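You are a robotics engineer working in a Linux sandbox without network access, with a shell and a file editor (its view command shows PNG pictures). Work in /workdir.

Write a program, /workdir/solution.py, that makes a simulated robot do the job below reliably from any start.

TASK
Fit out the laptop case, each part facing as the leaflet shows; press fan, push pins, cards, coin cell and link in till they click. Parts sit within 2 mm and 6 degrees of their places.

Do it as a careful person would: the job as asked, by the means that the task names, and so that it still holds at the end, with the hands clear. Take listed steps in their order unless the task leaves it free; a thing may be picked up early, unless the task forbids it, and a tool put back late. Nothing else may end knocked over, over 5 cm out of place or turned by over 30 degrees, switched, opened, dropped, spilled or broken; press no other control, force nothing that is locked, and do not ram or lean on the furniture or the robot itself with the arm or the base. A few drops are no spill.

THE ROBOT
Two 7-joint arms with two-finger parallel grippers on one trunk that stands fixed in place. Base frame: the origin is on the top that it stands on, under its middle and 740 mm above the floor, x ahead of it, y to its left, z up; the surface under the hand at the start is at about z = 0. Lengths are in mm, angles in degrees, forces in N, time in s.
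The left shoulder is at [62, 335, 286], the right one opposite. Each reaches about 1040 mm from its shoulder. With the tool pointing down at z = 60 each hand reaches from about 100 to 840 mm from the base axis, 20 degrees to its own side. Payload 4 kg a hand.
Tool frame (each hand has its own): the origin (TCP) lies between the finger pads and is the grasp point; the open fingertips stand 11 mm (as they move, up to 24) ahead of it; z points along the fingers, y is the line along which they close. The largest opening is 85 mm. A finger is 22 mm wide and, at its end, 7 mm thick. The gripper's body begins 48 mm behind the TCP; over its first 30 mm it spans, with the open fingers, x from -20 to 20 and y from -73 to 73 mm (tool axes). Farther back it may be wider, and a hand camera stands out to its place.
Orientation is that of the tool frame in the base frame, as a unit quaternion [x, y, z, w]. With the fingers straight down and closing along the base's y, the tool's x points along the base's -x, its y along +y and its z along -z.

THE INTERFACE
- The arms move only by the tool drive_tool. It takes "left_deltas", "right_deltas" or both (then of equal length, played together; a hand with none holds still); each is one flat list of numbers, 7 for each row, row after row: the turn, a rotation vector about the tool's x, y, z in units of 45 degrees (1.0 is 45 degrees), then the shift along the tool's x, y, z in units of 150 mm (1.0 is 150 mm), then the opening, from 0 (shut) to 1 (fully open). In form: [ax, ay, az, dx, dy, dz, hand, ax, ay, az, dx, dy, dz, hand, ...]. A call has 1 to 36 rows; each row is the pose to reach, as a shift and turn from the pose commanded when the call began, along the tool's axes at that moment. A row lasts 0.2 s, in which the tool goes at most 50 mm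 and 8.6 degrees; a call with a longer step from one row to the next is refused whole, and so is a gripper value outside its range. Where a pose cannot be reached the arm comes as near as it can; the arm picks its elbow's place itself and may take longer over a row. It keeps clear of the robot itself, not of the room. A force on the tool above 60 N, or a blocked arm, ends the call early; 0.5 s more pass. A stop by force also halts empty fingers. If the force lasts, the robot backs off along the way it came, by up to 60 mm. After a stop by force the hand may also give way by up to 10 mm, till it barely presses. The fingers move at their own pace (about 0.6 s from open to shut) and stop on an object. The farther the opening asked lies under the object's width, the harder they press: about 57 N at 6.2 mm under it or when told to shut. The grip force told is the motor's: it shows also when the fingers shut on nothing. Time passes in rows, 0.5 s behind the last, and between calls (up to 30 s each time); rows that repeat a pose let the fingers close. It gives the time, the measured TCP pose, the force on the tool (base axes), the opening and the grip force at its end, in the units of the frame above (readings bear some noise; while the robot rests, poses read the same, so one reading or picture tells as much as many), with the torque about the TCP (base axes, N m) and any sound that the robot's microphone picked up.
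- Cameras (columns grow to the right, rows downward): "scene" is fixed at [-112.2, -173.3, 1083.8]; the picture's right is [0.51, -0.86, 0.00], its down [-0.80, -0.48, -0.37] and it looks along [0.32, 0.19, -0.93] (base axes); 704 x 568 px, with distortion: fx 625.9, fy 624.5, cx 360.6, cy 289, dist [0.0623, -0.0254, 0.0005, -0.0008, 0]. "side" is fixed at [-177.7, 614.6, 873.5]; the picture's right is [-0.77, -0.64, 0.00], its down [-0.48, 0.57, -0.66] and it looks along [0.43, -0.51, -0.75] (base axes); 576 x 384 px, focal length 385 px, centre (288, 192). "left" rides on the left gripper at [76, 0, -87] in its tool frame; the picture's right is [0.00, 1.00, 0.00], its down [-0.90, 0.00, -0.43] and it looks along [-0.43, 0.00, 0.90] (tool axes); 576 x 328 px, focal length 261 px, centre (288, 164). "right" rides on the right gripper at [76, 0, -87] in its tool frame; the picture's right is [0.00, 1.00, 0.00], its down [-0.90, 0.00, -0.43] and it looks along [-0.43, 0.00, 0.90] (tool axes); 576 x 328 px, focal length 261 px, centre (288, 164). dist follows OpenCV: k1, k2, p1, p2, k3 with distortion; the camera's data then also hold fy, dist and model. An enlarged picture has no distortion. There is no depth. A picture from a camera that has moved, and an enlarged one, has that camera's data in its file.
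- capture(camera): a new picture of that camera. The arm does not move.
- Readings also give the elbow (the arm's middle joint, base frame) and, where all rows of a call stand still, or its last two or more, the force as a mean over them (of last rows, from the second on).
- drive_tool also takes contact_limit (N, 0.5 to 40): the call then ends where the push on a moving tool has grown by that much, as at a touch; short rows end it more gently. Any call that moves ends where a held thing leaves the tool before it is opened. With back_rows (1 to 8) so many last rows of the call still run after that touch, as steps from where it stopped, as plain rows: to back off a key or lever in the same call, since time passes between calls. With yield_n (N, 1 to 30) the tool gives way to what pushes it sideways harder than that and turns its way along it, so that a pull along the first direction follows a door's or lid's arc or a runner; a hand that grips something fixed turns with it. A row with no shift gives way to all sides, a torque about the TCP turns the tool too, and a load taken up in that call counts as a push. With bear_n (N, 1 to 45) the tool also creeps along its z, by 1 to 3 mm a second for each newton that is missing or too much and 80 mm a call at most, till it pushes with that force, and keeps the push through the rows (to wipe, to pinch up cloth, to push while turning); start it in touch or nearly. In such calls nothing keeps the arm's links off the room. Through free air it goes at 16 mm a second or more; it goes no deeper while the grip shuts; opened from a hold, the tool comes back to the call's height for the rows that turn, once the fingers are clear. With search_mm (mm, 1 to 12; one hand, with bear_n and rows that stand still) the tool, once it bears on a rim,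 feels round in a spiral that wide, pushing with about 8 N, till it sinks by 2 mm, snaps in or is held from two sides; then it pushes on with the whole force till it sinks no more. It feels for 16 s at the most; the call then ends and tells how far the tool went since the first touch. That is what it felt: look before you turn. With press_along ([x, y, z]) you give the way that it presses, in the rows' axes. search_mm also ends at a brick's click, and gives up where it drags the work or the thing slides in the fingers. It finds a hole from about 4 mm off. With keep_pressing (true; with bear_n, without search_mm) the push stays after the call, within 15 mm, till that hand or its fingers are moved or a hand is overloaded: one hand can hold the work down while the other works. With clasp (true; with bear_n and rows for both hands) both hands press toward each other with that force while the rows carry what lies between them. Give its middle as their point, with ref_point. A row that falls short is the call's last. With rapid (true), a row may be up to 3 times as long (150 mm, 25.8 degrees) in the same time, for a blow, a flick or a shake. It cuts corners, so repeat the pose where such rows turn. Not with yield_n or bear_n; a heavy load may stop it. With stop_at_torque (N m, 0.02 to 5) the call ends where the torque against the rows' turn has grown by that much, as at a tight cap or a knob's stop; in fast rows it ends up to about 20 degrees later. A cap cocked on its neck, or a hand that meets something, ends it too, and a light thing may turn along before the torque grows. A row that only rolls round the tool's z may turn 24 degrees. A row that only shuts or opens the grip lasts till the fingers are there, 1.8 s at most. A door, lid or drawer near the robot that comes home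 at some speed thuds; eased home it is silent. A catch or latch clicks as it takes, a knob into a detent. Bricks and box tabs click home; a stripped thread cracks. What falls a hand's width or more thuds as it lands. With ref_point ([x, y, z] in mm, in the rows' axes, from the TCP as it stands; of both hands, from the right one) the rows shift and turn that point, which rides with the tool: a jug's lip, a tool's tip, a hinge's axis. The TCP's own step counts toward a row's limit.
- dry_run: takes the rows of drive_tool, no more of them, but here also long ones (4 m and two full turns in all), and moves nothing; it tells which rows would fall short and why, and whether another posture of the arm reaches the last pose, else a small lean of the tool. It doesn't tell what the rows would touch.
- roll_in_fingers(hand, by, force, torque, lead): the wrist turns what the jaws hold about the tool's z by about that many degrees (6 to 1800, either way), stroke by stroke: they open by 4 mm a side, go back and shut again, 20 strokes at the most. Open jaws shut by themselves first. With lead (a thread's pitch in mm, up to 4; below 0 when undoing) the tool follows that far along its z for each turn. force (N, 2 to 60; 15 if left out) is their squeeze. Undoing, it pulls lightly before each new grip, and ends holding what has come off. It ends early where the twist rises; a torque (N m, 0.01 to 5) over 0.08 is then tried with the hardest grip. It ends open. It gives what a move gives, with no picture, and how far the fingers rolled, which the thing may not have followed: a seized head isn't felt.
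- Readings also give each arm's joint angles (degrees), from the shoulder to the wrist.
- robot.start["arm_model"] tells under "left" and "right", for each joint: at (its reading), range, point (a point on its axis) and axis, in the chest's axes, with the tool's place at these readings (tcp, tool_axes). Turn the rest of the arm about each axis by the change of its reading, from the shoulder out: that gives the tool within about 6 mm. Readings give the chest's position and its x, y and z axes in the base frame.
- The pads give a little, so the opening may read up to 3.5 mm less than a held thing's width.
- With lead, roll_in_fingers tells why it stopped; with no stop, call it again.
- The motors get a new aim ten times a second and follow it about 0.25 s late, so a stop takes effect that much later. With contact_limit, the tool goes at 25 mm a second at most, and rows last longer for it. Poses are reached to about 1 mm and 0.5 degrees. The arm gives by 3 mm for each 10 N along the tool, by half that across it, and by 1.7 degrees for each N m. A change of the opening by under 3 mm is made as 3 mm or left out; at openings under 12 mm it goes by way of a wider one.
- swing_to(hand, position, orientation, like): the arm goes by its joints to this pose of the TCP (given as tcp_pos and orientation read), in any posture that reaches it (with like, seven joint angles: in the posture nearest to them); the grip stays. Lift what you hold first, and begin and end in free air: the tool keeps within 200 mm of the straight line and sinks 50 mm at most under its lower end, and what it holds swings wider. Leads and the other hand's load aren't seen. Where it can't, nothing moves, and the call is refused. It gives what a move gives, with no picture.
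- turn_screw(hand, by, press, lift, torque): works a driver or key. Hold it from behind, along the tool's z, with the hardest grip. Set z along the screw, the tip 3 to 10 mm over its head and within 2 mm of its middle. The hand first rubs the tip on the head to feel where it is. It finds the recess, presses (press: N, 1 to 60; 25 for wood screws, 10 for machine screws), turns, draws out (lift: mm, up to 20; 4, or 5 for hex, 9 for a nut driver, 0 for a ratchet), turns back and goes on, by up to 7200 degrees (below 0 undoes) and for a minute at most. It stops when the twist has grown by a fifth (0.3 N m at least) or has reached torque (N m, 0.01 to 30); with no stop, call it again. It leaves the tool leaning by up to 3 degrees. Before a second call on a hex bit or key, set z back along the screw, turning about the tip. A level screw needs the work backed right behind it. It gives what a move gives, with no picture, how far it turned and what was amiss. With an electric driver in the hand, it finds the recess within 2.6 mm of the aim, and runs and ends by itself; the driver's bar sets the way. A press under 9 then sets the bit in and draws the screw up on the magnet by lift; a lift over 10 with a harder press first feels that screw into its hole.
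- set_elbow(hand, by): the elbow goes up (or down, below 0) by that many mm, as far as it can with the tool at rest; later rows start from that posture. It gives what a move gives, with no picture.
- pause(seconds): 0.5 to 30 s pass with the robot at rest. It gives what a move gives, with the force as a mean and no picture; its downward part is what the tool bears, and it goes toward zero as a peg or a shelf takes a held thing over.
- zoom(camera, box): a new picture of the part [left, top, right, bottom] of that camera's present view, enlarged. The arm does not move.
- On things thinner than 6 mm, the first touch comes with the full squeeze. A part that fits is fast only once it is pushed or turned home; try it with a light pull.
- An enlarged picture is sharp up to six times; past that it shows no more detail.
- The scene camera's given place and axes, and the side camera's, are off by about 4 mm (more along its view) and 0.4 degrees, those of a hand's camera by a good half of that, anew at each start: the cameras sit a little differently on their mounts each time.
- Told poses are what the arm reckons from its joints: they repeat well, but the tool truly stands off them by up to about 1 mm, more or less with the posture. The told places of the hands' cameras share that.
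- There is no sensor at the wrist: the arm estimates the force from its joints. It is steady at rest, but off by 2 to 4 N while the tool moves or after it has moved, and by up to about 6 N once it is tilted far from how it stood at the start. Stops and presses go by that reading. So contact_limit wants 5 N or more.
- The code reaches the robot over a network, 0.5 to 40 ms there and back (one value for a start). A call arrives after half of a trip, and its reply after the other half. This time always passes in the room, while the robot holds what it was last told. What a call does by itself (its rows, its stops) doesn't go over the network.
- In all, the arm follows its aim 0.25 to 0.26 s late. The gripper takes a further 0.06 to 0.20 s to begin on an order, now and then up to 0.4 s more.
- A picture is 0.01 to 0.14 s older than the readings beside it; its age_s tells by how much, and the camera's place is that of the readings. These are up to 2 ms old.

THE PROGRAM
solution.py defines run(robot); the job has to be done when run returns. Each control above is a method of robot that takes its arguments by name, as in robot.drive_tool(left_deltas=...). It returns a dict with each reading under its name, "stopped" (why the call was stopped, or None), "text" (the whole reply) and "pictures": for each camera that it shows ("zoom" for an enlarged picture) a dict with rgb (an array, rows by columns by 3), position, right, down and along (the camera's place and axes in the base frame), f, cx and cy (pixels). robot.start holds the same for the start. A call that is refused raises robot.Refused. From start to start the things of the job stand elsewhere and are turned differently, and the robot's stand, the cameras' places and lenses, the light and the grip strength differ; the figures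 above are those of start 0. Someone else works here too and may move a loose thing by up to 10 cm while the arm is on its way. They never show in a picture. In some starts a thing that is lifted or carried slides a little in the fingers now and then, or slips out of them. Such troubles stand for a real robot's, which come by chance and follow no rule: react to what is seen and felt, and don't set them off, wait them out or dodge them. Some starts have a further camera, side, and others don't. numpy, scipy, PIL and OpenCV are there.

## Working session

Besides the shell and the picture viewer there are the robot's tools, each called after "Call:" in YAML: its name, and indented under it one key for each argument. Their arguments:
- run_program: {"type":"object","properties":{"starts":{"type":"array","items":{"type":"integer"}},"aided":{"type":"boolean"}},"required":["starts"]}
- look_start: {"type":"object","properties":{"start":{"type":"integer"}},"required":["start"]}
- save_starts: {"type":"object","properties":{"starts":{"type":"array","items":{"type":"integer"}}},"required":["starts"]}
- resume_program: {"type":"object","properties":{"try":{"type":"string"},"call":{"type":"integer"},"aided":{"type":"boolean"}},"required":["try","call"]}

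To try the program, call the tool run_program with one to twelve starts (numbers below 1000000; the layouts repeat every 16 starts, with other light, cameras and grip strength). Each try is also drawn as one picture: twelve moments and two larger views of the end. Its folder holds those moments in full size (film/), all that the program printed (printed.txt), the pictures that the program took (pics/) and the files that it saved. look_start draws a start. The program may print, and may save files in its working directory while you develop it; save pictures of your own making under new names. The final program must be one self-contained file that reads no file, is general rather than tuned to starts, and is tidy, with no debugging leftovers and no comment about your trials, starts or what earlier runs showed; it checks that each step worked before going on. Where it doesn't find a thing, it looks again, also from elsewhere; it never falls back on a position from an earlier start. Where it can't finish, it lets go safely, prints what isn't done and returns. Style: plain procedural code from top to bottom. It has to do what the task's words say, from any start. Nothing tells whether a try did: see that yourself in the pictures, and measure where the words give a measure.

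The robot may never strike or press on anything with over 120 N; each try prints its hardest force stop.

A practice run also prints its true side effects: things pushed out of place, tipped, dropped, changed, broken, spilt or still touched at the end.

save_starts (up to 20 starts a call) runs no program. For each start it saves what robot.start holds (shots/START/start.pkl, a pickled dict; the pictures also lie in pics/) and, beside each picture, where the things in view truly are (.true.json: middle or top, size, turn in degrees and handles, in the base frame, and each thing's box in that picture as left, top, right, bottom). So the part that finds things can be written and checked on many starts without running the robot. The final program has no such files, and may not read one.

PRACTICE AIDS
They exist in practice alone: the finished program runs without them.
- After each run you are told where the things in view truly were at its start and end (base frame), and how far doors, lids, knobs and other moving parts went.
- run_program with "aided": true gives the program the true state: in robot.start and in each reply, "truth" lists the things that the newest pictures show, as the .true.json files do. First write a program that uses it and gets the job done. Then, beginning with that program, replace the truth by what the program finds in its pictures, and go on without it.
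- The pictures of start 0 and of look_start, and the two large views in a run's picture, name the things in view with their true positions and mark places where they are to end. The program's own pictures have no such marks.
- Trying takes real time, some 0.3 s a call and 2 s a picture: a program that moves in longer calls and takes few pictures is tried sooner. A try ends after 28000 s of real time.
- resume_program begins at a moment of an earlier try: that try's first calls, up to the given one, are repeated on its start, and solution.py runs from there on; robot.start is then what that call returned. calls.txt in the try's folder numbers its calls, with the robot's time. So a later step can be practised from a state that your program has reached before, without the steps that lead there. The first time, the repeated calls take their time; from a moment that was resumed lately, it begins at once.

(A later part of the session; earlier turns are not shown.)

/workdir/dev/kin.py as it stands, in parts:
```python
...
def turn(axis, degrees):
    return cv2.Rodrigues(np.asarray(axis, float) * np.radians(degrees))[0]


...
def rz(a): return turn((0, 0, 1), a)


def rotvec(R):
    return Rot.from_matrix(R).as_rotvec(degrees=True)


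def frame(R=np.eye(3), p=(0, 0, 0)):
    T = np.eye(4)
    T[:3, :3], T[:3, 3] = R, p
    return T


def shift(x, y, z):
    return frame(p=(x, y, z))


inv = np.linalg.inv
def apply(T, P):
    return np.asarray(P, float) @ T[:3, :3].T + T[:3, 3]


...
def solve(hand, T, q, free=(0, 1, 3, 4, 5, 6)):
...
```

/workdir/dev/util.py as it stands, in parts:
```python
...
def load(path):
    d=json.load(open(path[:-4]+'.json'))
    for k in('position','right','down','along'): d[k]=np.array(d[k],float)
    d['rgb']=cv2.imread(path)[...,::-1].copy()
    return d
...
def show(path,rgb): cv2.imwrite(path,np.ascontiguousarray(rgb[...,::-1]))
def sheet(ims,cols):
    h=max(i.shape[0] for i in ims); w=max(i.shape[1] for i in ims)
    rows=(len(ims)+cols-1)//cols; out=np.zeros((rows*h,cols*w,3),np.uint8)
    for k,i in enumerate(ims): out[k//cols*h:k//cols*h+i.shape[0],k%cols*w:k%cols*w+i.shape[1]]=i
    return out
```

View /tmp/a.png

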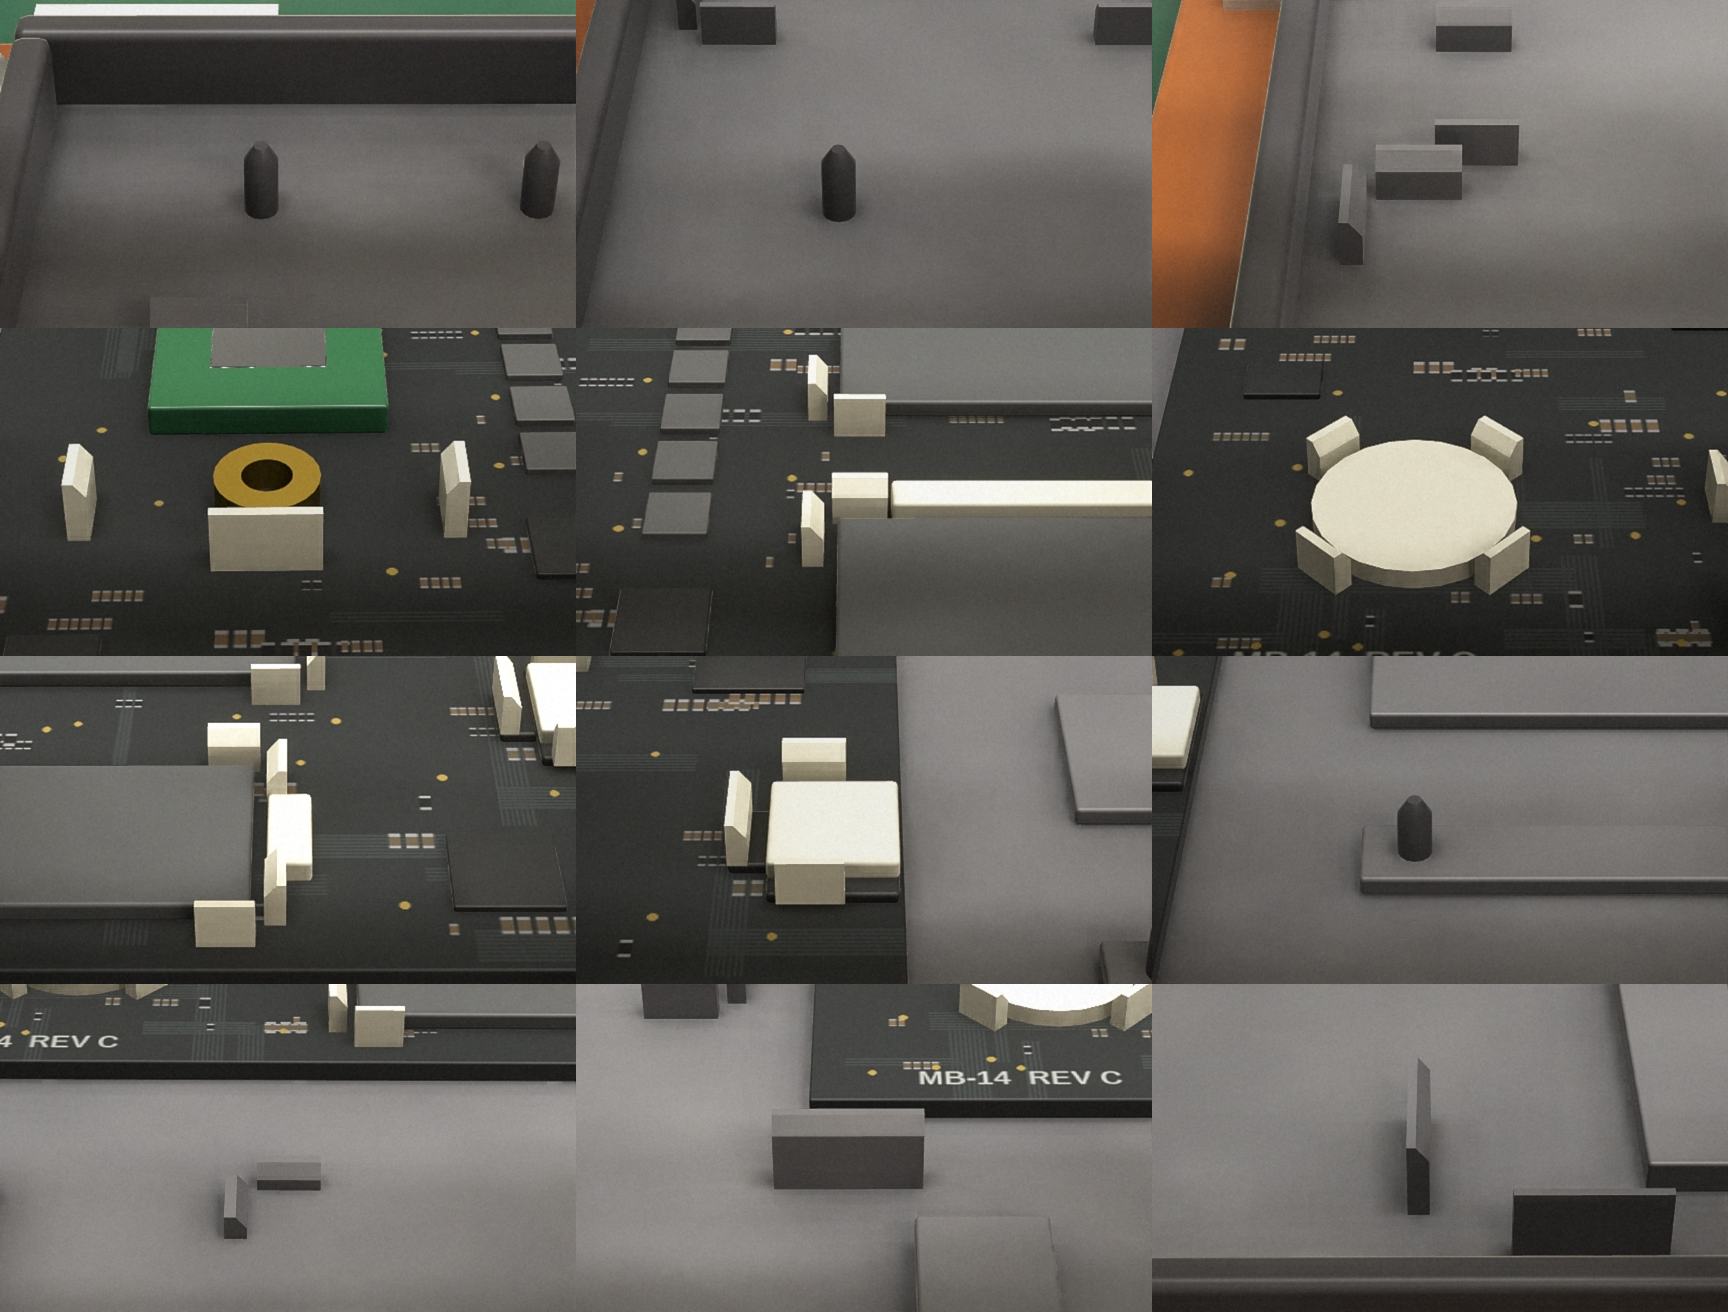

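```bash
cd /workdir; cat > dev/shapes.py <<'E'
def solid(points, colour, crisp=True):
    """A convex body: its planes and its edges. Only a crisp body shows edges inside its outline."""
    points = np.asarray(points, float)
    hull = ConvexHull(points)
    planes, face = np.unique(hull.equations.round(4) + 0.0, axis=0, return_inverse=True)
    edges = []
    for i, (corners, neighbours) in enumerate(zip(hull.simplices, hull.neighbors)):
        for k, j in enumerate(neighbours):
            if i < j and face[i] != face[j]:
                one, other = planes[face[i], :3], planes[face[j], :3]
                edges.append([*points[np.delete(corners, k)].ravel(), *one, *other, crisp and one @ other < 0.75])
    return dict(points=points, planes=planes, edges=np.array(edges), colour=colour)


def oblong(x, y, w, d):
    return np.array([(-w, -d), (w, -d), (w, d), (-w, d)]) / 2 + (x, y)


def circle(x, y, r, n=28):
    a = np.arange(n) * 2 * np.pi / n
    return np.c_[np.cos(a), np.sin(a)] * r * (1 + 3.3 / n ** 2) + (x, y)


def level(outline, z):
    return np.c_[outline, np.full(len(outline), z)]


def prism(outline, z0, z1, colour):
    return solid(np.r_[level(outline, z0), level(outline, z1)], colour)


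def box(x, y, w, d, z0, z1, colour, bevel=0.0):
    if not bevel:
        return prism(oblong(x, y, w, d), z0, z1, colour)
    b = bevel
    rings = [(w - 2 * b, d - 2 * b, z0), (w - 2 * b, d - 2 * b, z1)]
    rings += [(w - u, d - v, z) for u, v in ((0, 2 * b), (2 * b, 0)) for z in (z0 + b, z1 - b)]
    return solid(np.vstack([level(oblong(x, y, u, v), z) for u, v, z in rings]), colour, False)


def mark(outline, z, colour):
    """A print or the rim of a hole on a level face."""
    points, body = level(outline, z), prism(outline, z - 0.2, z + 0.01, colour)
    up = np.tile((0, 0, 1, 0, 0, 1, 1), (len(points), 1))
    return dict(body, edges=np.c_[points, np.roll(points, 1, 0), up])


def lug(x, y, facing, length, z0, z1, colour):
    """A chamfered guide whose inner face is at (x, y) and looks along the given angle."""
    side = [(0, z0), (-2, z0), (-2, z1), (-1.2, z1), (0, z1 - 1.6)]
    return solid(np.array([(u, v, z) for u, z in side for v in (-length / 2, length / 2)]) @ rz(facing).T + (x, y, 0), colour)


def corner_lugs(x, y, w, d, length, z0, z1, colour):
    out = []
    for u in (-1, 1):
        for v in (-1, 1):
            out.append(lug(x + u * (w / 2 + GAP), y + v * (d - length) / 2, 90 + 90 * u, length, z0, z1, colour))
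            out.append(lug(x + u * (w - length) / 2, y + v * (d / 2 + GAP), -90 * v, length, z0, z1, colour))
    return out


def peg(x, y, z0, z1):
    return solid(np.r_[level(circle(x, y, 1.6, 12), z0), level(circle(x, y, 1.6, 12), z1 - 2), level(circle(x, y, 0.6, 12), z1)], 'dark', False)


def model(solids):
    return dict(solids=solids, points=np.vstack([s['points'] for s in solids]), planes=np.vstack([s['planes'] for s in solids]),
                first=np.cumsum([0] + [len(s['planes']) for s in solids[:-1]]), edges=np.vstack([s['edges'] for s in solids]),
                owner=np.concatenate([[k] * len(s['edges']) for k, s in enumerate(solids)]).astype(int))


def crossings(shape, points, eye):
    """For each point and each body: where the line from the point (0) to the eye (1) enters and leaves it."""
    planes = shape['planes'].astype(np.float32)
    at_point = np.float32(points) @ planes[:, :3].T + planes[:, 3] + 0.06
    slope = np.float32(eye - points) @ planes[:, :3].T
    t = -at_point / np.where(np.abs(slope) < 1e-6, 1e-6, slope)
    enter = np.maximum.reduceat(np.where(slope < -1e-6, t, 0), shape['first'], axis=1).clip(0)
    leave = np.minimum.reduceat(np.where(slope < -1e-6, 1, t), shape['first'], axis=1)
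    return enter, leave


def hidden(shape, T, points, eye):
    back = inv(T)
    enter, leave = crossings(shape, apply(back, points), apply(back, eye))
    return (enter < leave).any(1)
E
cat > dev/see.py <<'E'
def project(view, P):
    c = (P - view['T'][:3, 3]) @ view['T'][:3, :3]
    return c[..., :2] / np.maximum(c[..., 2:], 1) * view['f'] + view['c']


def inside(view, uv, margin=3):
    h, w = view['rgb'].shape[:2]
    return (uv[..., 0] > margin) & (uv[..., 0] < w - 1 - margin) & (uv[..., 1] > margin) & (uv[..., 1] < h - 1 - margin)


def make_view(pic, fix=np.eye(4), blockers=()):
    axes = Rot.from_matrix(np.c_[pic['right'], pic['down'], pic['along']]).as_matrix()
    rgb = np.float32(pic['rgb'])
    smooth = cv2.GaussianBlur(rgb, (0, 0), 0.8)
    grain = 1.5 * np.median(np.abs(smooth[::3, 2:] - smooth[::3, :-2])) / 2
    return dict(T=frame(axes, pic['position']) @ fix, f=pic['f'], c=np.array([pic['cx'], pic['cy']]) - 0.5,
                rgb=smooth, grain=max(grain, 0.3), blockers=list(blockers))


def edge_points(shape, T, eye, spacing):
    """Points on the edges of a shape that face the eye, with the edges' directions, in the shape's frame."""
    e = shape['edges']
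    to_eye = apply(inv(T), eye) - e[:, :3]
    one, other = (e[:, 6:9] * to_eye).sum(1) > 0, (e[:, 9:12] * to_eye).sum(1) > 0
    shown = np.flatnonzero((one != other) | (one & other & (e[:, 12] > 0)))
    along = e[shown, 3:6] - e[shown, :3]
    ray = to_eye[shown] / np.linalg.norm(to_eye[shown], axis=1)[:, None]
    length = np.linalg.norm(np.cross(along, ray), axis=1) + 1e-9
    ends = np.cumsum(length)
    at = np.arange(spacing / 2, ends[-1], spacing)
    k = np.searchsorted(ends, at)
    points = e[shown[k], 3:6] - along[k] * ((ends[k] - at) / length[k])[:, None]
    return points, along[k] / np.linalg.norm(along[k], axis=1)[:, None], shape['owner'][shown[k]]


def seen_points(shape, T, view, most=500):
    eye = view['T'][:3, 3]
    spacing = max(np.linalg.norm(apply(T, shape['points'].mean(0)) - eye), 100) / view['f'] * 4
    points, along, owner = edge_points(shape, T, eye, spacing)
    keep = np.flatnonzero(inside(view, project(view, apply(T, points)), 6))
    keep = keep[np.linspace(0, len(keep) - 1, min(len(keep), int(1.5 * most))).astype(int)]
    for other, pose in [(shape, T)] + view['blockers']:
        keep = keep[~hidden(other, pose, apply(T, points[keep]), eye)] if len(keep) else keep
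    return points[keep], along[keep], owner[keep]


def find_edges(view, P, along, reach):
    """Looks across each projected edge for the likeliest step in colour: normals, offsets in pixels and weights."""
    uv = project(view, P)
    tangent = project(view, P + 0.1 * along) - uv
    tangent /= np.linalg.norm(tangent, axis=1)[:, None] + 1e-9
    normal = tangent[:, ::-1] * (1, -1)
    t = np.arange(-np.ceil(2.5 * reach) - 2, np.ceil(2.5 * reach) + 2.1, 0.5)
    profile = 0
    for side in (-2, 0, 2):
        at = np.float32(uv[:, None] + t[:, None] * normal[:, None] + side * tangent[:, None])
        profile = profile + cv2.remap(view['rgb'], at[..., 0], at[..., 1], cv2.INTER_LINEAR, borderMode=cv2.BORDER_REPLICATE) / 3
    step = np.linalg.norm(profile[:, 4:] - profile[:, :-4], axis=2) / (2 * 1.73)
    mid, t = step[:, 1:-1], t[3:-3]
    strength = mid ** 2 / (mid ** 2 + (3 * view['grain'] + 0.5) ** 2) * (mid / (mid + 10)) ** 0.3
    peak = (mid >= step[:, :-2]) & (mid > step[:, 2:])
    k = (peak * strength * np.exp(-0.5 * (t / reach) ** 2)).argmax(1)
    rows = np.arange(len(k))
    a, b, c = step[rows, k], step[rows, k + 1], step[rows, k + 2]
    offset = t[k] + 0.25 * np.clip((c - a) / np.maximum(2 * b - a - c, 1e-6), -1, 1)
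    return normal, offset, (peak * strength)[rows, k] * inside(view, uv)


def pixel_rates(view, P, normal):
    """How far each point's picture moves along its normal for a shift of the point by 1 mm along x, y and z."""
    R = view['T'][:3, :3]
    c = (P - view['T'][:3, 3]) @ R
    return (np.c_[normal, -(normal * c[:, :2]).sum(1) / c[:, 2]] * view['f'] / c[:, 2:]) @ R.T


def gap(A, B):
    """The shift (mm) and turn (degrees) that lead from pose A to pose B, in A's axes."""
    D = inv(A) @ B
    return np.r_[D[:3, 3], rotvec(D[:3, :3])]


def nudge(d):
    return frame(turn(d[3:], 1), d[:3])


def fit(shape, T, views, spread, reach=1.5, prior=None, most=500):
    """Refines a shape's pose until its edges lie on the pictures' edges.

    spread: how far it may stray from the prior (3 shifts, 3 turns); reach: the first search width in mm.
    Gives the pose and the share of its edges that each picture bears out."""
    prior = T if prior is None else prior
    stiffness = 1 / np.asarray(spread, float) ** 2
    for n, width in enumerate(np.r_[reach, reach, np.geomspace(reach, 0.15, 6), 0.15]):
        if n in (0, 3, 6):
            samples = [seen_points(shape, T, view, most) for view in views]
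        H, g, shares = np.diag(stiffness), stiffness * gap(T, prior), []
        for view, (points, along, _) in zip(views, samples):
            if len(points) < 12:
                shares.append(0.0)
                continue
            P = apply(T, points)
            scale = view['f'] / np.linalg.norm(P.mean(0) - view['T'][:3, 3])
            pixels = max(width * scale, 1.0)
            normal, offset, weight = find_edges(view, P, along @ T[:3, :3].T, pixels)
            shares.append(float(np.mean(np.minimum(weight / 0.5, 1) * (np.abs(offset) < max(1.0, 0.3 * scale)))))
            rate = pixel_rates(view, P, normal) @ T[:3, :3]
            J = np.c_[rate, np.radians(np.cross(points, rate))]
            weight = weight / (1 + (offset / pixels) ** 2) ** 2 / max(1.0, 0.15 * scale, pixels / 3) ** 2
            H, g = H + J.T @ (J * weight[:, None]), g + J.T @ (weight * offset)
        T = T @ nudge(np.linalg.solve(H, g))
    return T, shares


def tip_z(opening):
    """How far the fingertips stand ahead of the TCP."""
    return np.sqrt(57.49 ** 2 - (opening / 2 - 5.7) ** 2) - 33.0
E
cat > dev/mk.py <<'E'
import numpy as np, cv2, pickle, glob, json, time
from scipy.spatial import ConvexHull
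np.set_printoptions(precision=2,suppress=True,linewidth=160)
for _f in ('kin','shapes','see','models'):
    exec(open(f'/workdir/dev/{_f}.py').read())
from util import show, sheet
def draw(view,items,scale=1,gain=1.0):
    im=cv2.resize(np.clip(view['rgb']*gain,0,255).astype(np.uint8),None,fx=scale,fy=scale,interpolation=cv2.INTER_CUBIC)
    for shape,T in items:
        p,a,o=seen_points(shape,T,view,2000)
        if len(p)==0: continue
        P=apply(T,p); n,off,w=find_edges(view,P,a@T[:3,:3].T,1.5)
        for (u,v),f,ww in zip((project(view,P)+.5)*scale-.5,off,w):
            im[int(round(v)),int(round(u))]=(0,255,0) if abs(f)<1 and ww>.25 else (255,0,255)
    return im
def ortho(view,T,w,d,k):
    X,Y=np.meshgrid(np.arange(-w/2,w/2,k),np.arange(d/2,-d/2,-k))
    uv=np.float32(project(view,apply(T,np.dstack([X,Y,0*X]))))
    return cv2.remap(view['rgb'],uv[...,0],uv[...,1],cv2.INTER_LINEAR)
def refine(shape,poses,views,groups,reach=(1,.6,.4,.3,.2,.15,.15),pose_sig=(3,3,3,1,1,1),view_sig=.15,box_sig=.5,lock=None):
    """fit each solid's bounding box, the poses (views grouped by pose index) and small view shifts"""
    ns=len(shape['solids']); lo=np.array([s['points'].min(0) for s in shape['solids']]); hi=np.array([s['points'].max(0) for s in shape['solids']])
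    N=6*ns+6*len(poses)+3*len(views); x=np.zeros(N)
    W=np.r_[np.full(6*ns,1/box_sig**2),np.tile(1/np.array(pose_sig,float)**2,len(poses)),np.full(3*len(views),1/view_sig**2)]
    sam=[seen_points(shape,poses[g],v,900) for v,g in zip(views,groups)]
    for it,r in enumerate(np.r_[reach[0],reach[0],reach]):
        Wi=W.copy()
        if it<2: Wi[:6*ns]=1e6
        H=np.diag(Wi); G=-Wi*x
        for i,(v,g,(p,a,o)) in enumerate(zip(views,groups,sam)):
            if len(p)<10: continue
            b=x[:6*ns].reshape(-1,6); fr=np.clip((p-lo[o])/(hi[o]-lo[o]),0,1); pp=p+b[o,:3]*(1-fr)+b[o,3:]*fr
            k0=6*ns+6*g; k1=6*ns+6*len(poses)+3*i
            T=shift(*x[k1:k1+3])@poses[g]@nudge(x[k0:k0+6]); P=apply(T,pp)
            px=max(1,r*v['f']/np.linalg.norm(P.mean(0)-v['T'][:3,3]))
            n,off,w=find_edges(v,P,a@T[:3,:3].T,px); rw=pixel_rates(v,P,n); rate=rw@T[:3,:3]
            J=np.zeros((len(p),N)); rows=np.arange(len(p))
            for c in range(3): J[rows,6*o+c]=rate[:,c]*(1-fr[:,c]); J[rows,6*o+3+c]=rate[:,c]*fr[:,c]
            J[:,k0:k0+6]=np.c_[rate,np.radians(np.cross(pp,rate))]; J[:,k1:k1+3]=rw
            w=w/(1+(off/px)**2)**2
            H+=J.T@(J*w[:,None]); G+=J.T@(w*off)
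        x+=np.linalg.solve(H,G)
    b=x[:6*ns].reshape(-1,6); l=lo+b[:,:3]; h=hi+b[:,3:]; sd=np.sqrt(np.diag(np.linalg.inv(H[:6*ns,:6*ns]))).reshape(-1,6)
    for k in range(ns):
        q=lambda c:'?' if sd[k,c]>.15 else ''
        print(f"{k:2d} {shape['solids'][k]['colour']:6s} c {(l[k,0]+h[k,0])/2:7.2f} {(l[k,1]+h[k,1])/2:7.2f}  size {h[k,0]-l[k,0]:6.2f} {h[k,1]-l[k,1]:6.2f}  z {l[k,2]:5.2f}{q(2)} {h[k,2]:5.2f}{q(5)}   was {(lo[k,0]+hi[k,0])/2:.1f} {(lo[k,1]+hi[k,1])/2:.1f} | {hi[k,0]-lo[k,0]:.1f} {hi[k,1]-lo[k,1]:.1f} | {lo[k,2]:.1f} {hi[k,2]:.1f}")
    return [poses[g]@nudge(x[6*ns+6*g:6*ns+6*g+6]) for g in range(len(poses))]
E
cat > dev/models.py <<'E'
GAP = 0.5
FLOOR, BOARD = 11.6, 13.7
def case_solids():
    s = [box(0, 36, 176, 126, FLOOR, BOARD, 'dark')]
    for y in (74.5, 28.5):
        s += [box(18, y, 66, 28, BOARD, BOARD + 1.6, 'dark'), box(18, y + 17.5, 56, 3.6, BOARD, BOARD + 3.5, 'white')]
        s += corner_lugs(18, y, 68, 30, 5, BOARD, BOARD + 4.6, 'white')
    s += [box(8, -11.5, 78, 20, BOARD, BOARD + 1.6, 'dark'), box(50.5, -11.5, 4, 10, BOARD, BOARD + 3.5, 'white')]
    s += corner_lugs(8, -11.5, 80, 22, 5, BOARD, BOARD + 4.6, 'white')
    s += [prism(circle(-62, -5.5, 9.6), BOARD, BOARD + 1.8, 'white')]
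    s += [lug(-62 + 10.5 * np.cos(np.radians(a)), -5.5 + 10.5 * np.sin(np.radians(a)), a + 180, 5, BOARD, BOARD + 4.6, 'white') for a in (45, 135, 225, 315)]
    s += [box(-58, 60.5, 24, 24, BOARD, BOARD + 3, 'green'), mark(oblong(-58, 60.5, 12, 10), BOARD + 3, 'metal')]
    for v in (-1, 1):
        s += [prism(circle(-58, 60.5 + 23 * v, 5), BOARD, BOARD + 3, 'gold'), mark(circle(-58, 60.5 + 23 * v, 2.4), BOARD + 3, 'dark')]
        s += [lug(-58, 60.5 + 30.5 * v, -90 * v, 10, BOARD, BOARD + 6.5, 'white')]
        s += [lug(-58 + 16.5 * u, 60.5 + 25 * v, 90 + 90 * u, 6, BOARD, BOARD + 6.5, 'white') for u in (-1, 1)]
    s += [box(82, 8.5, 12, 12, BOARD + 1, BOARD + 3, 'white'), lug(74.5, 8.5, 0, 8, BOARD, BOARD + 6, 'white')]
    s += [lug(80, 8.5 + 7.5 * v, -90 * v, 6, BOARD, BOARD + 6, 'white') for v in (-1, 1)]
    s += [box(125, y, 40, d, FLOOR, FLOOR + 1.6, 'grey') for y, d in ((65, 8), (25, 20), (-7, 8))]
    s += [peg(110, y, FLOOR, FLOOR + 7.5) for y in (65, -7)]
    s += corner_lugs(-124, 19, 52, 52, 8, FLOOR, FLOOR + 4.5, 'grey')
    s += [lug(-140, 60.5 + 8.5 * v, -90 * v, 8, FLOOR, FLOOR + 4.5, 'grey') for v in (-1, 1)]
    s += corner_lugs(0, -65, 84, 40, 6, FLOOR, FLOOR + 2.6, 'grey')
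    for u in (-1, 1):
        s += [peg(u * x, y, FLOOR, FLOOR + 7.5) for x, y in ((135, 88.5), (109, 88.5), (134, -37), (134, -93))]
        s += [box(72 * u, -65, 12, 40, FLOOR, FLOOR + 3.5, 'grey'), lug(98.5 * u, -80, 90 + 90 * u, 14, FLOOR, FLOOR + 7.5, 'grey')]
        s += [lug(84 * u, -65 + 27.5 * v, -90 * v, 14, FLOOR, FLOOR + 7.5, 'grey') for v in (-1, 1)]
        s += [box(157.5 * u, 0, 3, 210, FLOOR, 21, 'dark', 0.6), box(0, 105.5 * u, 318, 3, FLOOR, 21, 'dark', 0.6)]
        for v in (-1, 1):
            s += [box(165.5 * u, 95 * v, 6, 26, 8, 14, 'white'), box(146.5 * u, 113.5 * v, 26, 6, 8, 14, 'white')]
    s += [box(0, 0, 346, 238, 0, 8, 'orange')]
    return s
CASE = model(case_solids())
E
cat > /tmp/c.py <<'E'
import sys; sys.path.insert(0,'/workdir/dev')
from mk import *
L=pickle.load(open('dev/case_ba.pkl','rb'))
for l in L: l['pic']['cx']+=.5; l['pic']['cy']+=.5
V=[make_view(l['pic']) for l in L]
fix=nudge(np.array([-2.265,0.637,2.946,-0.291,-0.039,0.074]))
L2=pickle.load(open('runs/007_start0/log.pkl','rb'))
V2=[make_view(l['pic'],fix) for l in L2 if l['tag'][0] in('side','wide')]
T=frame(rz(-90),(234.7,49.9,0))
t=time.time(); T,sh=fit(CASE,T,V[::3],[3,3,3,1,1,1],1); print(gap(frame(rz(-90)),T),np.array(sh),time.time()-t)
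for v in V2[:8]:
    T2,sh=fit(CASE,T,[v],[1,1,1,.1,.1,.1],1); print(gap(T,T2),sh)
show('/tmp/a.png',sheet([draw(v,[(CASE,T)]) for v in V2[1:24:4]],3))
E
python3 /tmp/c.py
```

```text
[-50.04 235.08  -0.1    0.18  -0.08  -0.02] [0.65 0.47 0.6  0.56 0.58 0.62 0.69 0.43 0.61 0.45 0.55 0.38 0.56 0.62 0.47 0.61 0.71 0.46 0.72 0.62] 1.4432728290557861
[-0.68 -1.2  -0.65  0.    0.2  -0.06] [0.7712693810462952]
[-0.78 -1.26  0.28 -0.09  0.11  0.04] [0.5991910099983215]
[-0.29  0.51 -0.79 -0.   -0.02 -0.04] [0.6622145771980286]
[-0.62 -1.06  0.53 -0.08  0.02  0.02] [0.6349351406097412]
[-0.23 -2.94  2.2  -0.11 -0.03 -0.08] [0.6632968187332153]
[-0.57 -1.36  1.64 -0.24 -0.16 -0.08] [0.6118740439414978]
[ 0.36  0.99 -0.4   0.15  0.01 -0.03] [0.9836655259132385]
[ 0.24  0.2   0.26 -0.15 -0.14 -0.02] [0.5769280195236206]
```

View /tmp/a.png

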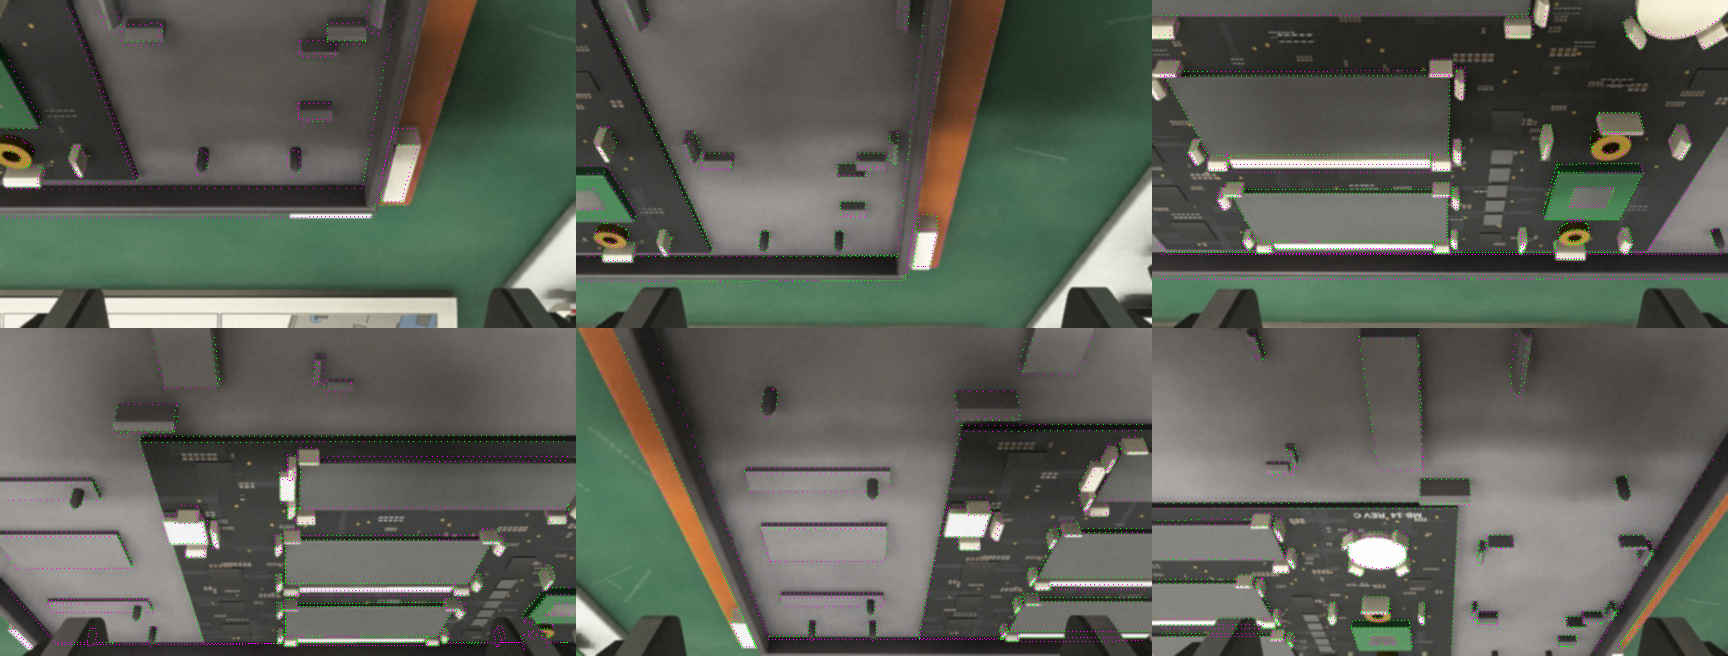

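```bash
cd /workdir; cat > /tmp/c.py <<'E'
import sys; sys.path.insert(0,'/workdir/dev')
from mk import *
L=pickle.load(open('dev/case_ba.pkl','rb'))
for l in L: l['pic']['cx']+=.5; l['pic']['cy']+=.5
V=[make_view(l['pic']) for l in L]
fix=nudge(np.array([-2.265,0.637,2.946,-0.291,-0.039,0.074]))
L2=pickle.load(open('runs/007_start0/log.pkl','rb'))
V2=[make_view(l['pic'],fix) for l in L2 if l['tag'][0] in('side','wide')]
T=frame(rz(-90),(235.05,50.04,0))
P=refine(CASE,[T]*(1+len(V2)//2),V+V2,[0]*len(V)+[1+i//2 for i in range(len(V2))],reach=(1,1,.8,.6,.4,.3,.2,.15,.15),pose_sig=(.3,.3,.3,.03,.03,.03),view_sig=.03,box_sig=.7)
print(np.array([gap(T,p) for p in P[:4]]))
E
python3 /tmp/c.py > /tmp/c.txt; awk '{print}' /tmp/c.txt | sed -E 's/ +/ /g' | sed -n '1,11p;22,25p;32,38p;39,200p'
```

```text
 0 dark c -0.04 35.73 size 175.99 126.05 z 11.35 13.49 was 0.0 36.0 | 176.0 126.0 | 11.6 13.7
 1 dark c 17.99 74.63 size 65.82 27.73 z 13.65 15.43 was 18.0 74.5 | 66.0 28.0 | 13.7 15.3
 2 white c 18.01 91.90 size 55.71 3.53 z 14.03 15.91 was 18.0 92.0 | 56.0 3.6 | 13.7 17.2
 3 white c -17.23 62.68 size 1.95 5.14 z 13.70 18.26 was -17.5 62.0 | 2.0 5.0 | 13.7 18.3
 4 white c -12.99 58.43 size 5.13 1.95 z 13.65 18.31 was -13.5 58.0 | 5.0 2.0 | 13.7 18.3
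 5 white c -17.26 86.70 size 2.02 5.17 z 13.78 18.33 was -17.5 87.0 | 2.0 5.0 | 13.7 18.3
 6 white c -13.04 90.96 size 5.15 2.05 z 14.03 18.29 was -13.5 91.0 | 5.0 2.0 | 13.7 18.3
 7 white c 53.20 62.69 size 2.01 5.15 z 13.55? 18.21 was 53.5 62.0 | 2.0 5.0 | 13.7 18.3
 8 white c 48.98 58.45 size 5.18 1.99 z 13.66 18.27 was 49.5 58.0 | 5.0 2.0 | 13.7 18.3
 9 white c 53.23 86.68 size 2.05 5.21 z 13.62? 18.20 was 53.5 87.0 | 2.0 5.0 | 13.7 18.3
10 white c 49.03 90.95 size 5.14 2.01 z 13.95? 18.45 was 49.5 91.0 | 5.0 2.0 | 13.7 18.3
21 dark c 8.02 -11.36 size 77.84 19.79 z 13.76 15.52 was 8.0 -11.5 | 78.0 20.0 | 13.7 15.3
22 white c 50.46 -11.39 size 4.06 9.92 z 13.97 15.95 was 50.5 -11.5 | 4.0 10.0 | 13.7 17.2
23 white c -33.30 -19.73 size 1.98 6.03 z 14.27 18.25 was -33.5 -20.0 | 2.0 5.0 | 13.7 18.3
24 white c -29.04 -23.52 size 5.15 1.96 z 13.66 18.31 was -29.5 -24.0 | 5.0 2.0 | 13.7 18.3
31 white c -62.05 -5.31 size 19.14 19.10 z 13.68 15.67 was -62.0 -5.5 | 19.3 19.3 | 13.7 15.5
32 white c -54.17 2.58 size 5.08 5.01 z 13.65 17.98 was -53.9 2.6 | 4.9 4.9 | 13.7 18.3
33 white c -69.97 2.59 size 5.05 5.05 z 13.71 17.95 was -70.1 2.6 | 4.9 4.9 | 13.7 18.3
34 white c -69.95 -13.19 size 5.01 5.08 z 13.66 17.97 was -70.1 -13.6 | 4.9 4.9 | 13.7 18.3
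35 white c -54.17 -13.19 size 5.02 5.04 z 13.65 18.01 was -53.9 -13.6 | 4.9 4.9 | 13.7 18.3
36 green c -58.02 60.68 size 23.91 23.87 z 13.74 17.01 was -58.0 60.5 | 24.0 24.0 | 13.7 16.7
37 metal c -58.02 60.70 size 12.11 10.12 z 16.52? 17.17 was -58.0 60.5 | 12.0 10.0 | 16.5 16.7
38 gold c -58.03 37.70 size 10.14 10.12 z 13.72 17.16 was -58.0 37.5 | 10.0 10.0 | 13.7 16.7
39 dark c -58.03 37.69 size 4.72 4.73 z 16.52? 17.19 was -58.0 37.5 | 4.8 4.8 | 16.5 16.7
40 white c -58.03 29.34 size 10.13 2.13 z 13.65 20.25 was -58.0 29.0 | 10.0 2.0 | 13.7 20.2
41 white c -75.36 35.71 size 2.17 6.14 z 13.69 20.18 was -75.5 35.5 | 2.0 6.0 | 13.7 20.2
42 white c -40.68 35.68 size 2.14 6.12 z 13.63 20.24 was -40.5 35.5 | 2.0 6.0 | 13.7 20.2
43 gold c -58.04 83.72 size 10.16 10.16 z 13.85 17.11 was -58.0 83.5 | 10.0 10.0 | 13.7 16.7
44 dark c -58.03 83.72 size 4.59 4.58 z 16.52? 17.19 was -58.0 83.5 | 4.8 4.8 | 16.5 16.7
45 white c -58.04 92.07 size 10.19 2.19 z 13.74 20.30 was -58.0 92.0 | 10.0 2.0 | 13.7 20.2
46 white c -75.38 85.73 size 2.22 6.22 z 13.75 20.24 was -75.5 85.5 | 2.0 6.0 | 13.7 20.2
47 white c -40.69 85.71 size 2.19 6.18 z 13.68 20.22 was -40.5 85.5 | 2.0 6.0 | 13.7 20.2
48 white c 81.49 8.64 size 11.99 11.99 z 15.11 16.71 was 82.0 8.5 | 12.0 12.0 | 14.7 16.7
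49 white c 72.69 8.56 size 1.93 8.17 z 13.35 19.60 was 73.5 8.5 | 2.0 8.0 | 13.7 19.7
50 white c 79.50 0.35 size 6.17 1.86 z 14.77 19.48 was 80.0 0.0 | 6.0 2.0 | 13.7 19.7
51 white c 79.49 16.99 size 6.15 1.94 z 14.80 19.46 was 80.0 17.0 | 6.0 2.0 | 13.7 19.7
52 grey c 125.01 64.62 size 39.63 7.59 z 11.01 12.85 was 125.0 65.0 | 40.0 8.0 | 11.6 13.2
53 grey c 124.98 24.66 size 39.61 19.47 z 10.93 12.78 was 125.0 25.0 | 40.0 20.0 | 11.6 13.2
54 grey c 124.96 -7.37 size 39.65 7.65 z 10.97 12.90 was 125.0 -7.0 | 40.0 8.0 | 11.6 13.2
55 dark c 110.01 64.68 size 3.16 3.12 z 11.79? 19.23? was 110.0 65.0 | 3.3 3.3 | 11.6 19.1
56 dark c 109.97 -7.32 size 3.18 3.11 z 12.20? 19.26 was 110.0 -7.0 | 3.3 3.3 | 11.6 19.1
57 grey c -151.48 -2.85 size 2.10 8.21 z 11.26 16.30 was -151.5 -3.0 | 2.0 8.0 | 11.6 16.1
58 grey c -145.60 -8.76 size 8.04 2.17 z 11.26 16.19 was -146.0 -8.5 | 8.0 2.0 | 11.6 16.1
59 grey c -151.48 40.23 size 2.08 8.09 z 11.29 16.31 was -151.5 41.0 | 2.0 8.0 | 11.6 16.1
60 grey c -145.59 46.10 size 8.09 2.11 z 11.29 16.29 was -146.0 46.5 | 8.0 2.0 | 11.6 16.1
61 grey c -96.68 -2.81 size 2.11 8.02 z 11.16 16.07 was -96.5 -3.0 | 2.0 8.0 | 11.6 16.1
62 grey c -102.58 -8.70 size 8.06 2.10 z 11.18 16.13 was -102.0 -8.5 | 8.0 2.0 | 11.6 16.1
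63 grey c -96.69 40.24 size 2.11 8.03 z 11.28 16.10 was -96.5 41.0 | 2.0 8.0 | 11.6 16.1
64 grey c -102.57 46.13 size 8.06 2.03 z 11.23 16.06 was -102.0 46.5 | 8.0 2.0 | 11.6 16.1
65 grey c -140.11 51.24 size 8.06 2.08 z 11.24 16.22 was -140.0 51.0 | 8.0 2.0 | 11.6 16.1
66 grey c -140.10 70.22 size 8.05 2.10 z 11.24 16.24 was -140.0 70.0 | 8.0 2.0 | 11.6 16.1
67 grey c -43.41 -81.80 size 2.13 5.99 z 11.27 13.66 was -43.5 -82.0 | 2.0 6.0 | 11.6 14.2
68 grey c -38.57 -86.68 size 6.01 1.93 z 11.17 13.57 was -39.0 -86.5 | 6.0 2.0 | 11.6 14.2
69 grey c -43.38 -48.77 size 2.19 6.10 z 11.26 13.65 was -43.5 -48.0 | 2.0 6.0 | 11.6 14.2
70 grey c -38.54 -43.95 size 6.10 2.14 z 11.25 13.71 was -39.0 -43.5 | 6.0 2.0 | 11.6 14.2
71 grey c 43.29 -81.80 size 2.15 6.11 z 11.33? 13.73? was 43.5 -82.0 | 2.0 6.0 | 11.6 14.2
72 grey c 38.45 -86.68 size 5.99 1.88 z 11.07? 13.38 was 39.0 -86.5 | 6.0 2.0 | 11.6 14.2
73 grey c 43.31 -48.79 size 2.04 6.07 z 11.22? 13.60 was 43.5 -48.0 | 2.0 6.0 | 11.6 14.2
74 grey c 38.47 -43.59 size 6.14 1.48 z 11.44 13.64 was 39.0 -43.5 | 6.0 2.0 | 11.6 14.2
75 dark c -135.09 88.27 size 3.17 3.20 z 11.20 18.87 was -135.0 88.5 | 3.3 3.3 | 11.6 19.1
76 dark c -109.11 88.25 size 3.24 3.09 z 11.18 18.83 was -109.0 88.5 | 3.3 3.3 | 11.6 19.1
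77 dark c -134.08 -37.40 size 3.16 3.19 z 11.27 18.89 was -134.0 -37.0 | 3.3 3.3 | 11.6 19.1
78 dark c -134.06 -93.33 size 3.12 3.08 z 11.28 18.76? was -134.0 -93.0 | 3.3 3.3 | 11.6 19.1
79 grey c -72.04 -65.29 size 11.71 39.70 z 11.15 14.54 was -72.0 -65.0 | 12.0 40.0 | 11.6 15.1
80 grey c -99.56 -81.35 size 2.06 14.03 z 11.27 19.22 was -99.5 -80.0 | 2.0 14.0 | 11.6 19.1
81 grey c -84.04 -93.82 size 14.09 2.17 z 12.11 19.18 was -84.0 -93.5 | 14.0 2.0 | 11.6 19.1
82 grey c -84.07 -36.84 size 14.05 2.07 z 11.21 19.21 was -84.0 -36.5 | 14.0 2.0 | 11.6 19.1
83 dark c -157.93 -0.27 size 3.79 210.00 z 10.80 20.22 was -157.5 0.0 | 3.0 210.0 | 11.6 21.0
84 dark c -0.06 -104.84 size 319.58 3.63 z 10.43 20.11 was 0.0 -105.5 | 318.0 3.0 | 11.6 21.0
85 white c -165.86 -94.23 size 6.62 26.10 z 7.90 13.67? was -165.5 -95.0 | 6.0 26.0 | 8.0 14.0
86 white c -146.58 -112.26 size 26.27 6.47 z 8.40 15.21 was -146.5 -113.5 | 26.0 6.0 | 8.0 14.0
87 white c -165.39 94.70 size 6.55 26.17 z 8.28 15.25 was -165.5 95.0 | 6.0 26.0 | 8.0 14.0
88 white c -146.56 113.58 size 26.13 6.56 z 8.16 15.27 was -146.5 113.5 | 26.0 6.0 | 8.0 14.0
89 dark c 134.99 88.18 size 3.13 3.07 z 11.25? 18.89? was 135.0 88.5 | 3.3 3.3 | 11.6 19.1
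90 dark c 108.99 88.18 size 3.14 3.12 z 11.29 18.79? was 109.0 88.5 | 3.3 3.3 | 11.6 19.1
91 dark c 133.98 -37.31 size 3.10 3.12 z 11.27? 18.88? was 134.0 -37.0 | 3.3 3.3 | 11.6 19.1
92 dark c 133.99 -93.30 size 3.08 3.16 z 11.29? 19.00? was 134.0 -93.0 | 3.3 3.3 | 11.6 19.1
93 grey c 72.04 -65.34 size 11.60 39.63 z 11.05 14.40 was 72.0 -65.0 | 12.0 40.0 | 11.6 15.1
94 grey c 99.50 -81.29 size 1.98 13.97 z 11.08 18.85 was 99.5 -80.0 | 2.0 14.0 | 11.6 19.1
95 grey c 83.97 -93.78 size 13.99 2.15 z 11.39 19.17 was 84.0 -93.5 | 14.0 2.0 | 11.6 19.1
96 grey c 83.98 -36.82 size 14.00 2.13 z 11.29 19.13 was 84.0 -36.5 | 14.0 2.0 | 11.6 19.1
97 dark c 157.93 -0.00 size 3.85 210.17 z 10.61 19.93 was 157.5 0.0 | 3.0 210.0 | 11.6 21.0
98 dark c -0.10 106.17 size 319.38 3.90 z 10.69 20.04 was 0.0 105.5 | 318.0 3.0 | 11.6 21.0
99 white c 165.28 -93.27 size 6.53 26.12 z 14.89? 15.32 was 165.5 -95.0 | 6.0 26.0 | 8.0 14.0
100 white c 147.62 -112.88 size 26.29 6.60 z 11.92? 12.67? was 146.5 -113.5 | 26.0 6.0 | 8.0 14.0
101 white c 165.27 94.68 size 6.56 26.15 z 8.15? 15.25 was 165.5 95.0 | 6.0 26.0 | 8.0 14.0
102 white c 146.45 113.50 size 26.17 6.57 z 8.32 15.26 was 146.5 113.5 | 26.0 6.0 | 8.0 14.0
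103 orange c -0.02 0.73 size 347.70 238.76 z 0.54 7.76 was 0.0 0.0 | 346.0 238.0 | 0.0 8.0
[[-0.03 0.04 0.07 -0.02 0.01 -0.05]
 [-0.46 -0.57 -0.37 -0.01 0.06 -0.03]
 [-0.23 -0.01 -0.2 -0.01 -0. -0.03]
 [ 0.12 -0.1 0.15 0. -0.01 -0.02]]
```

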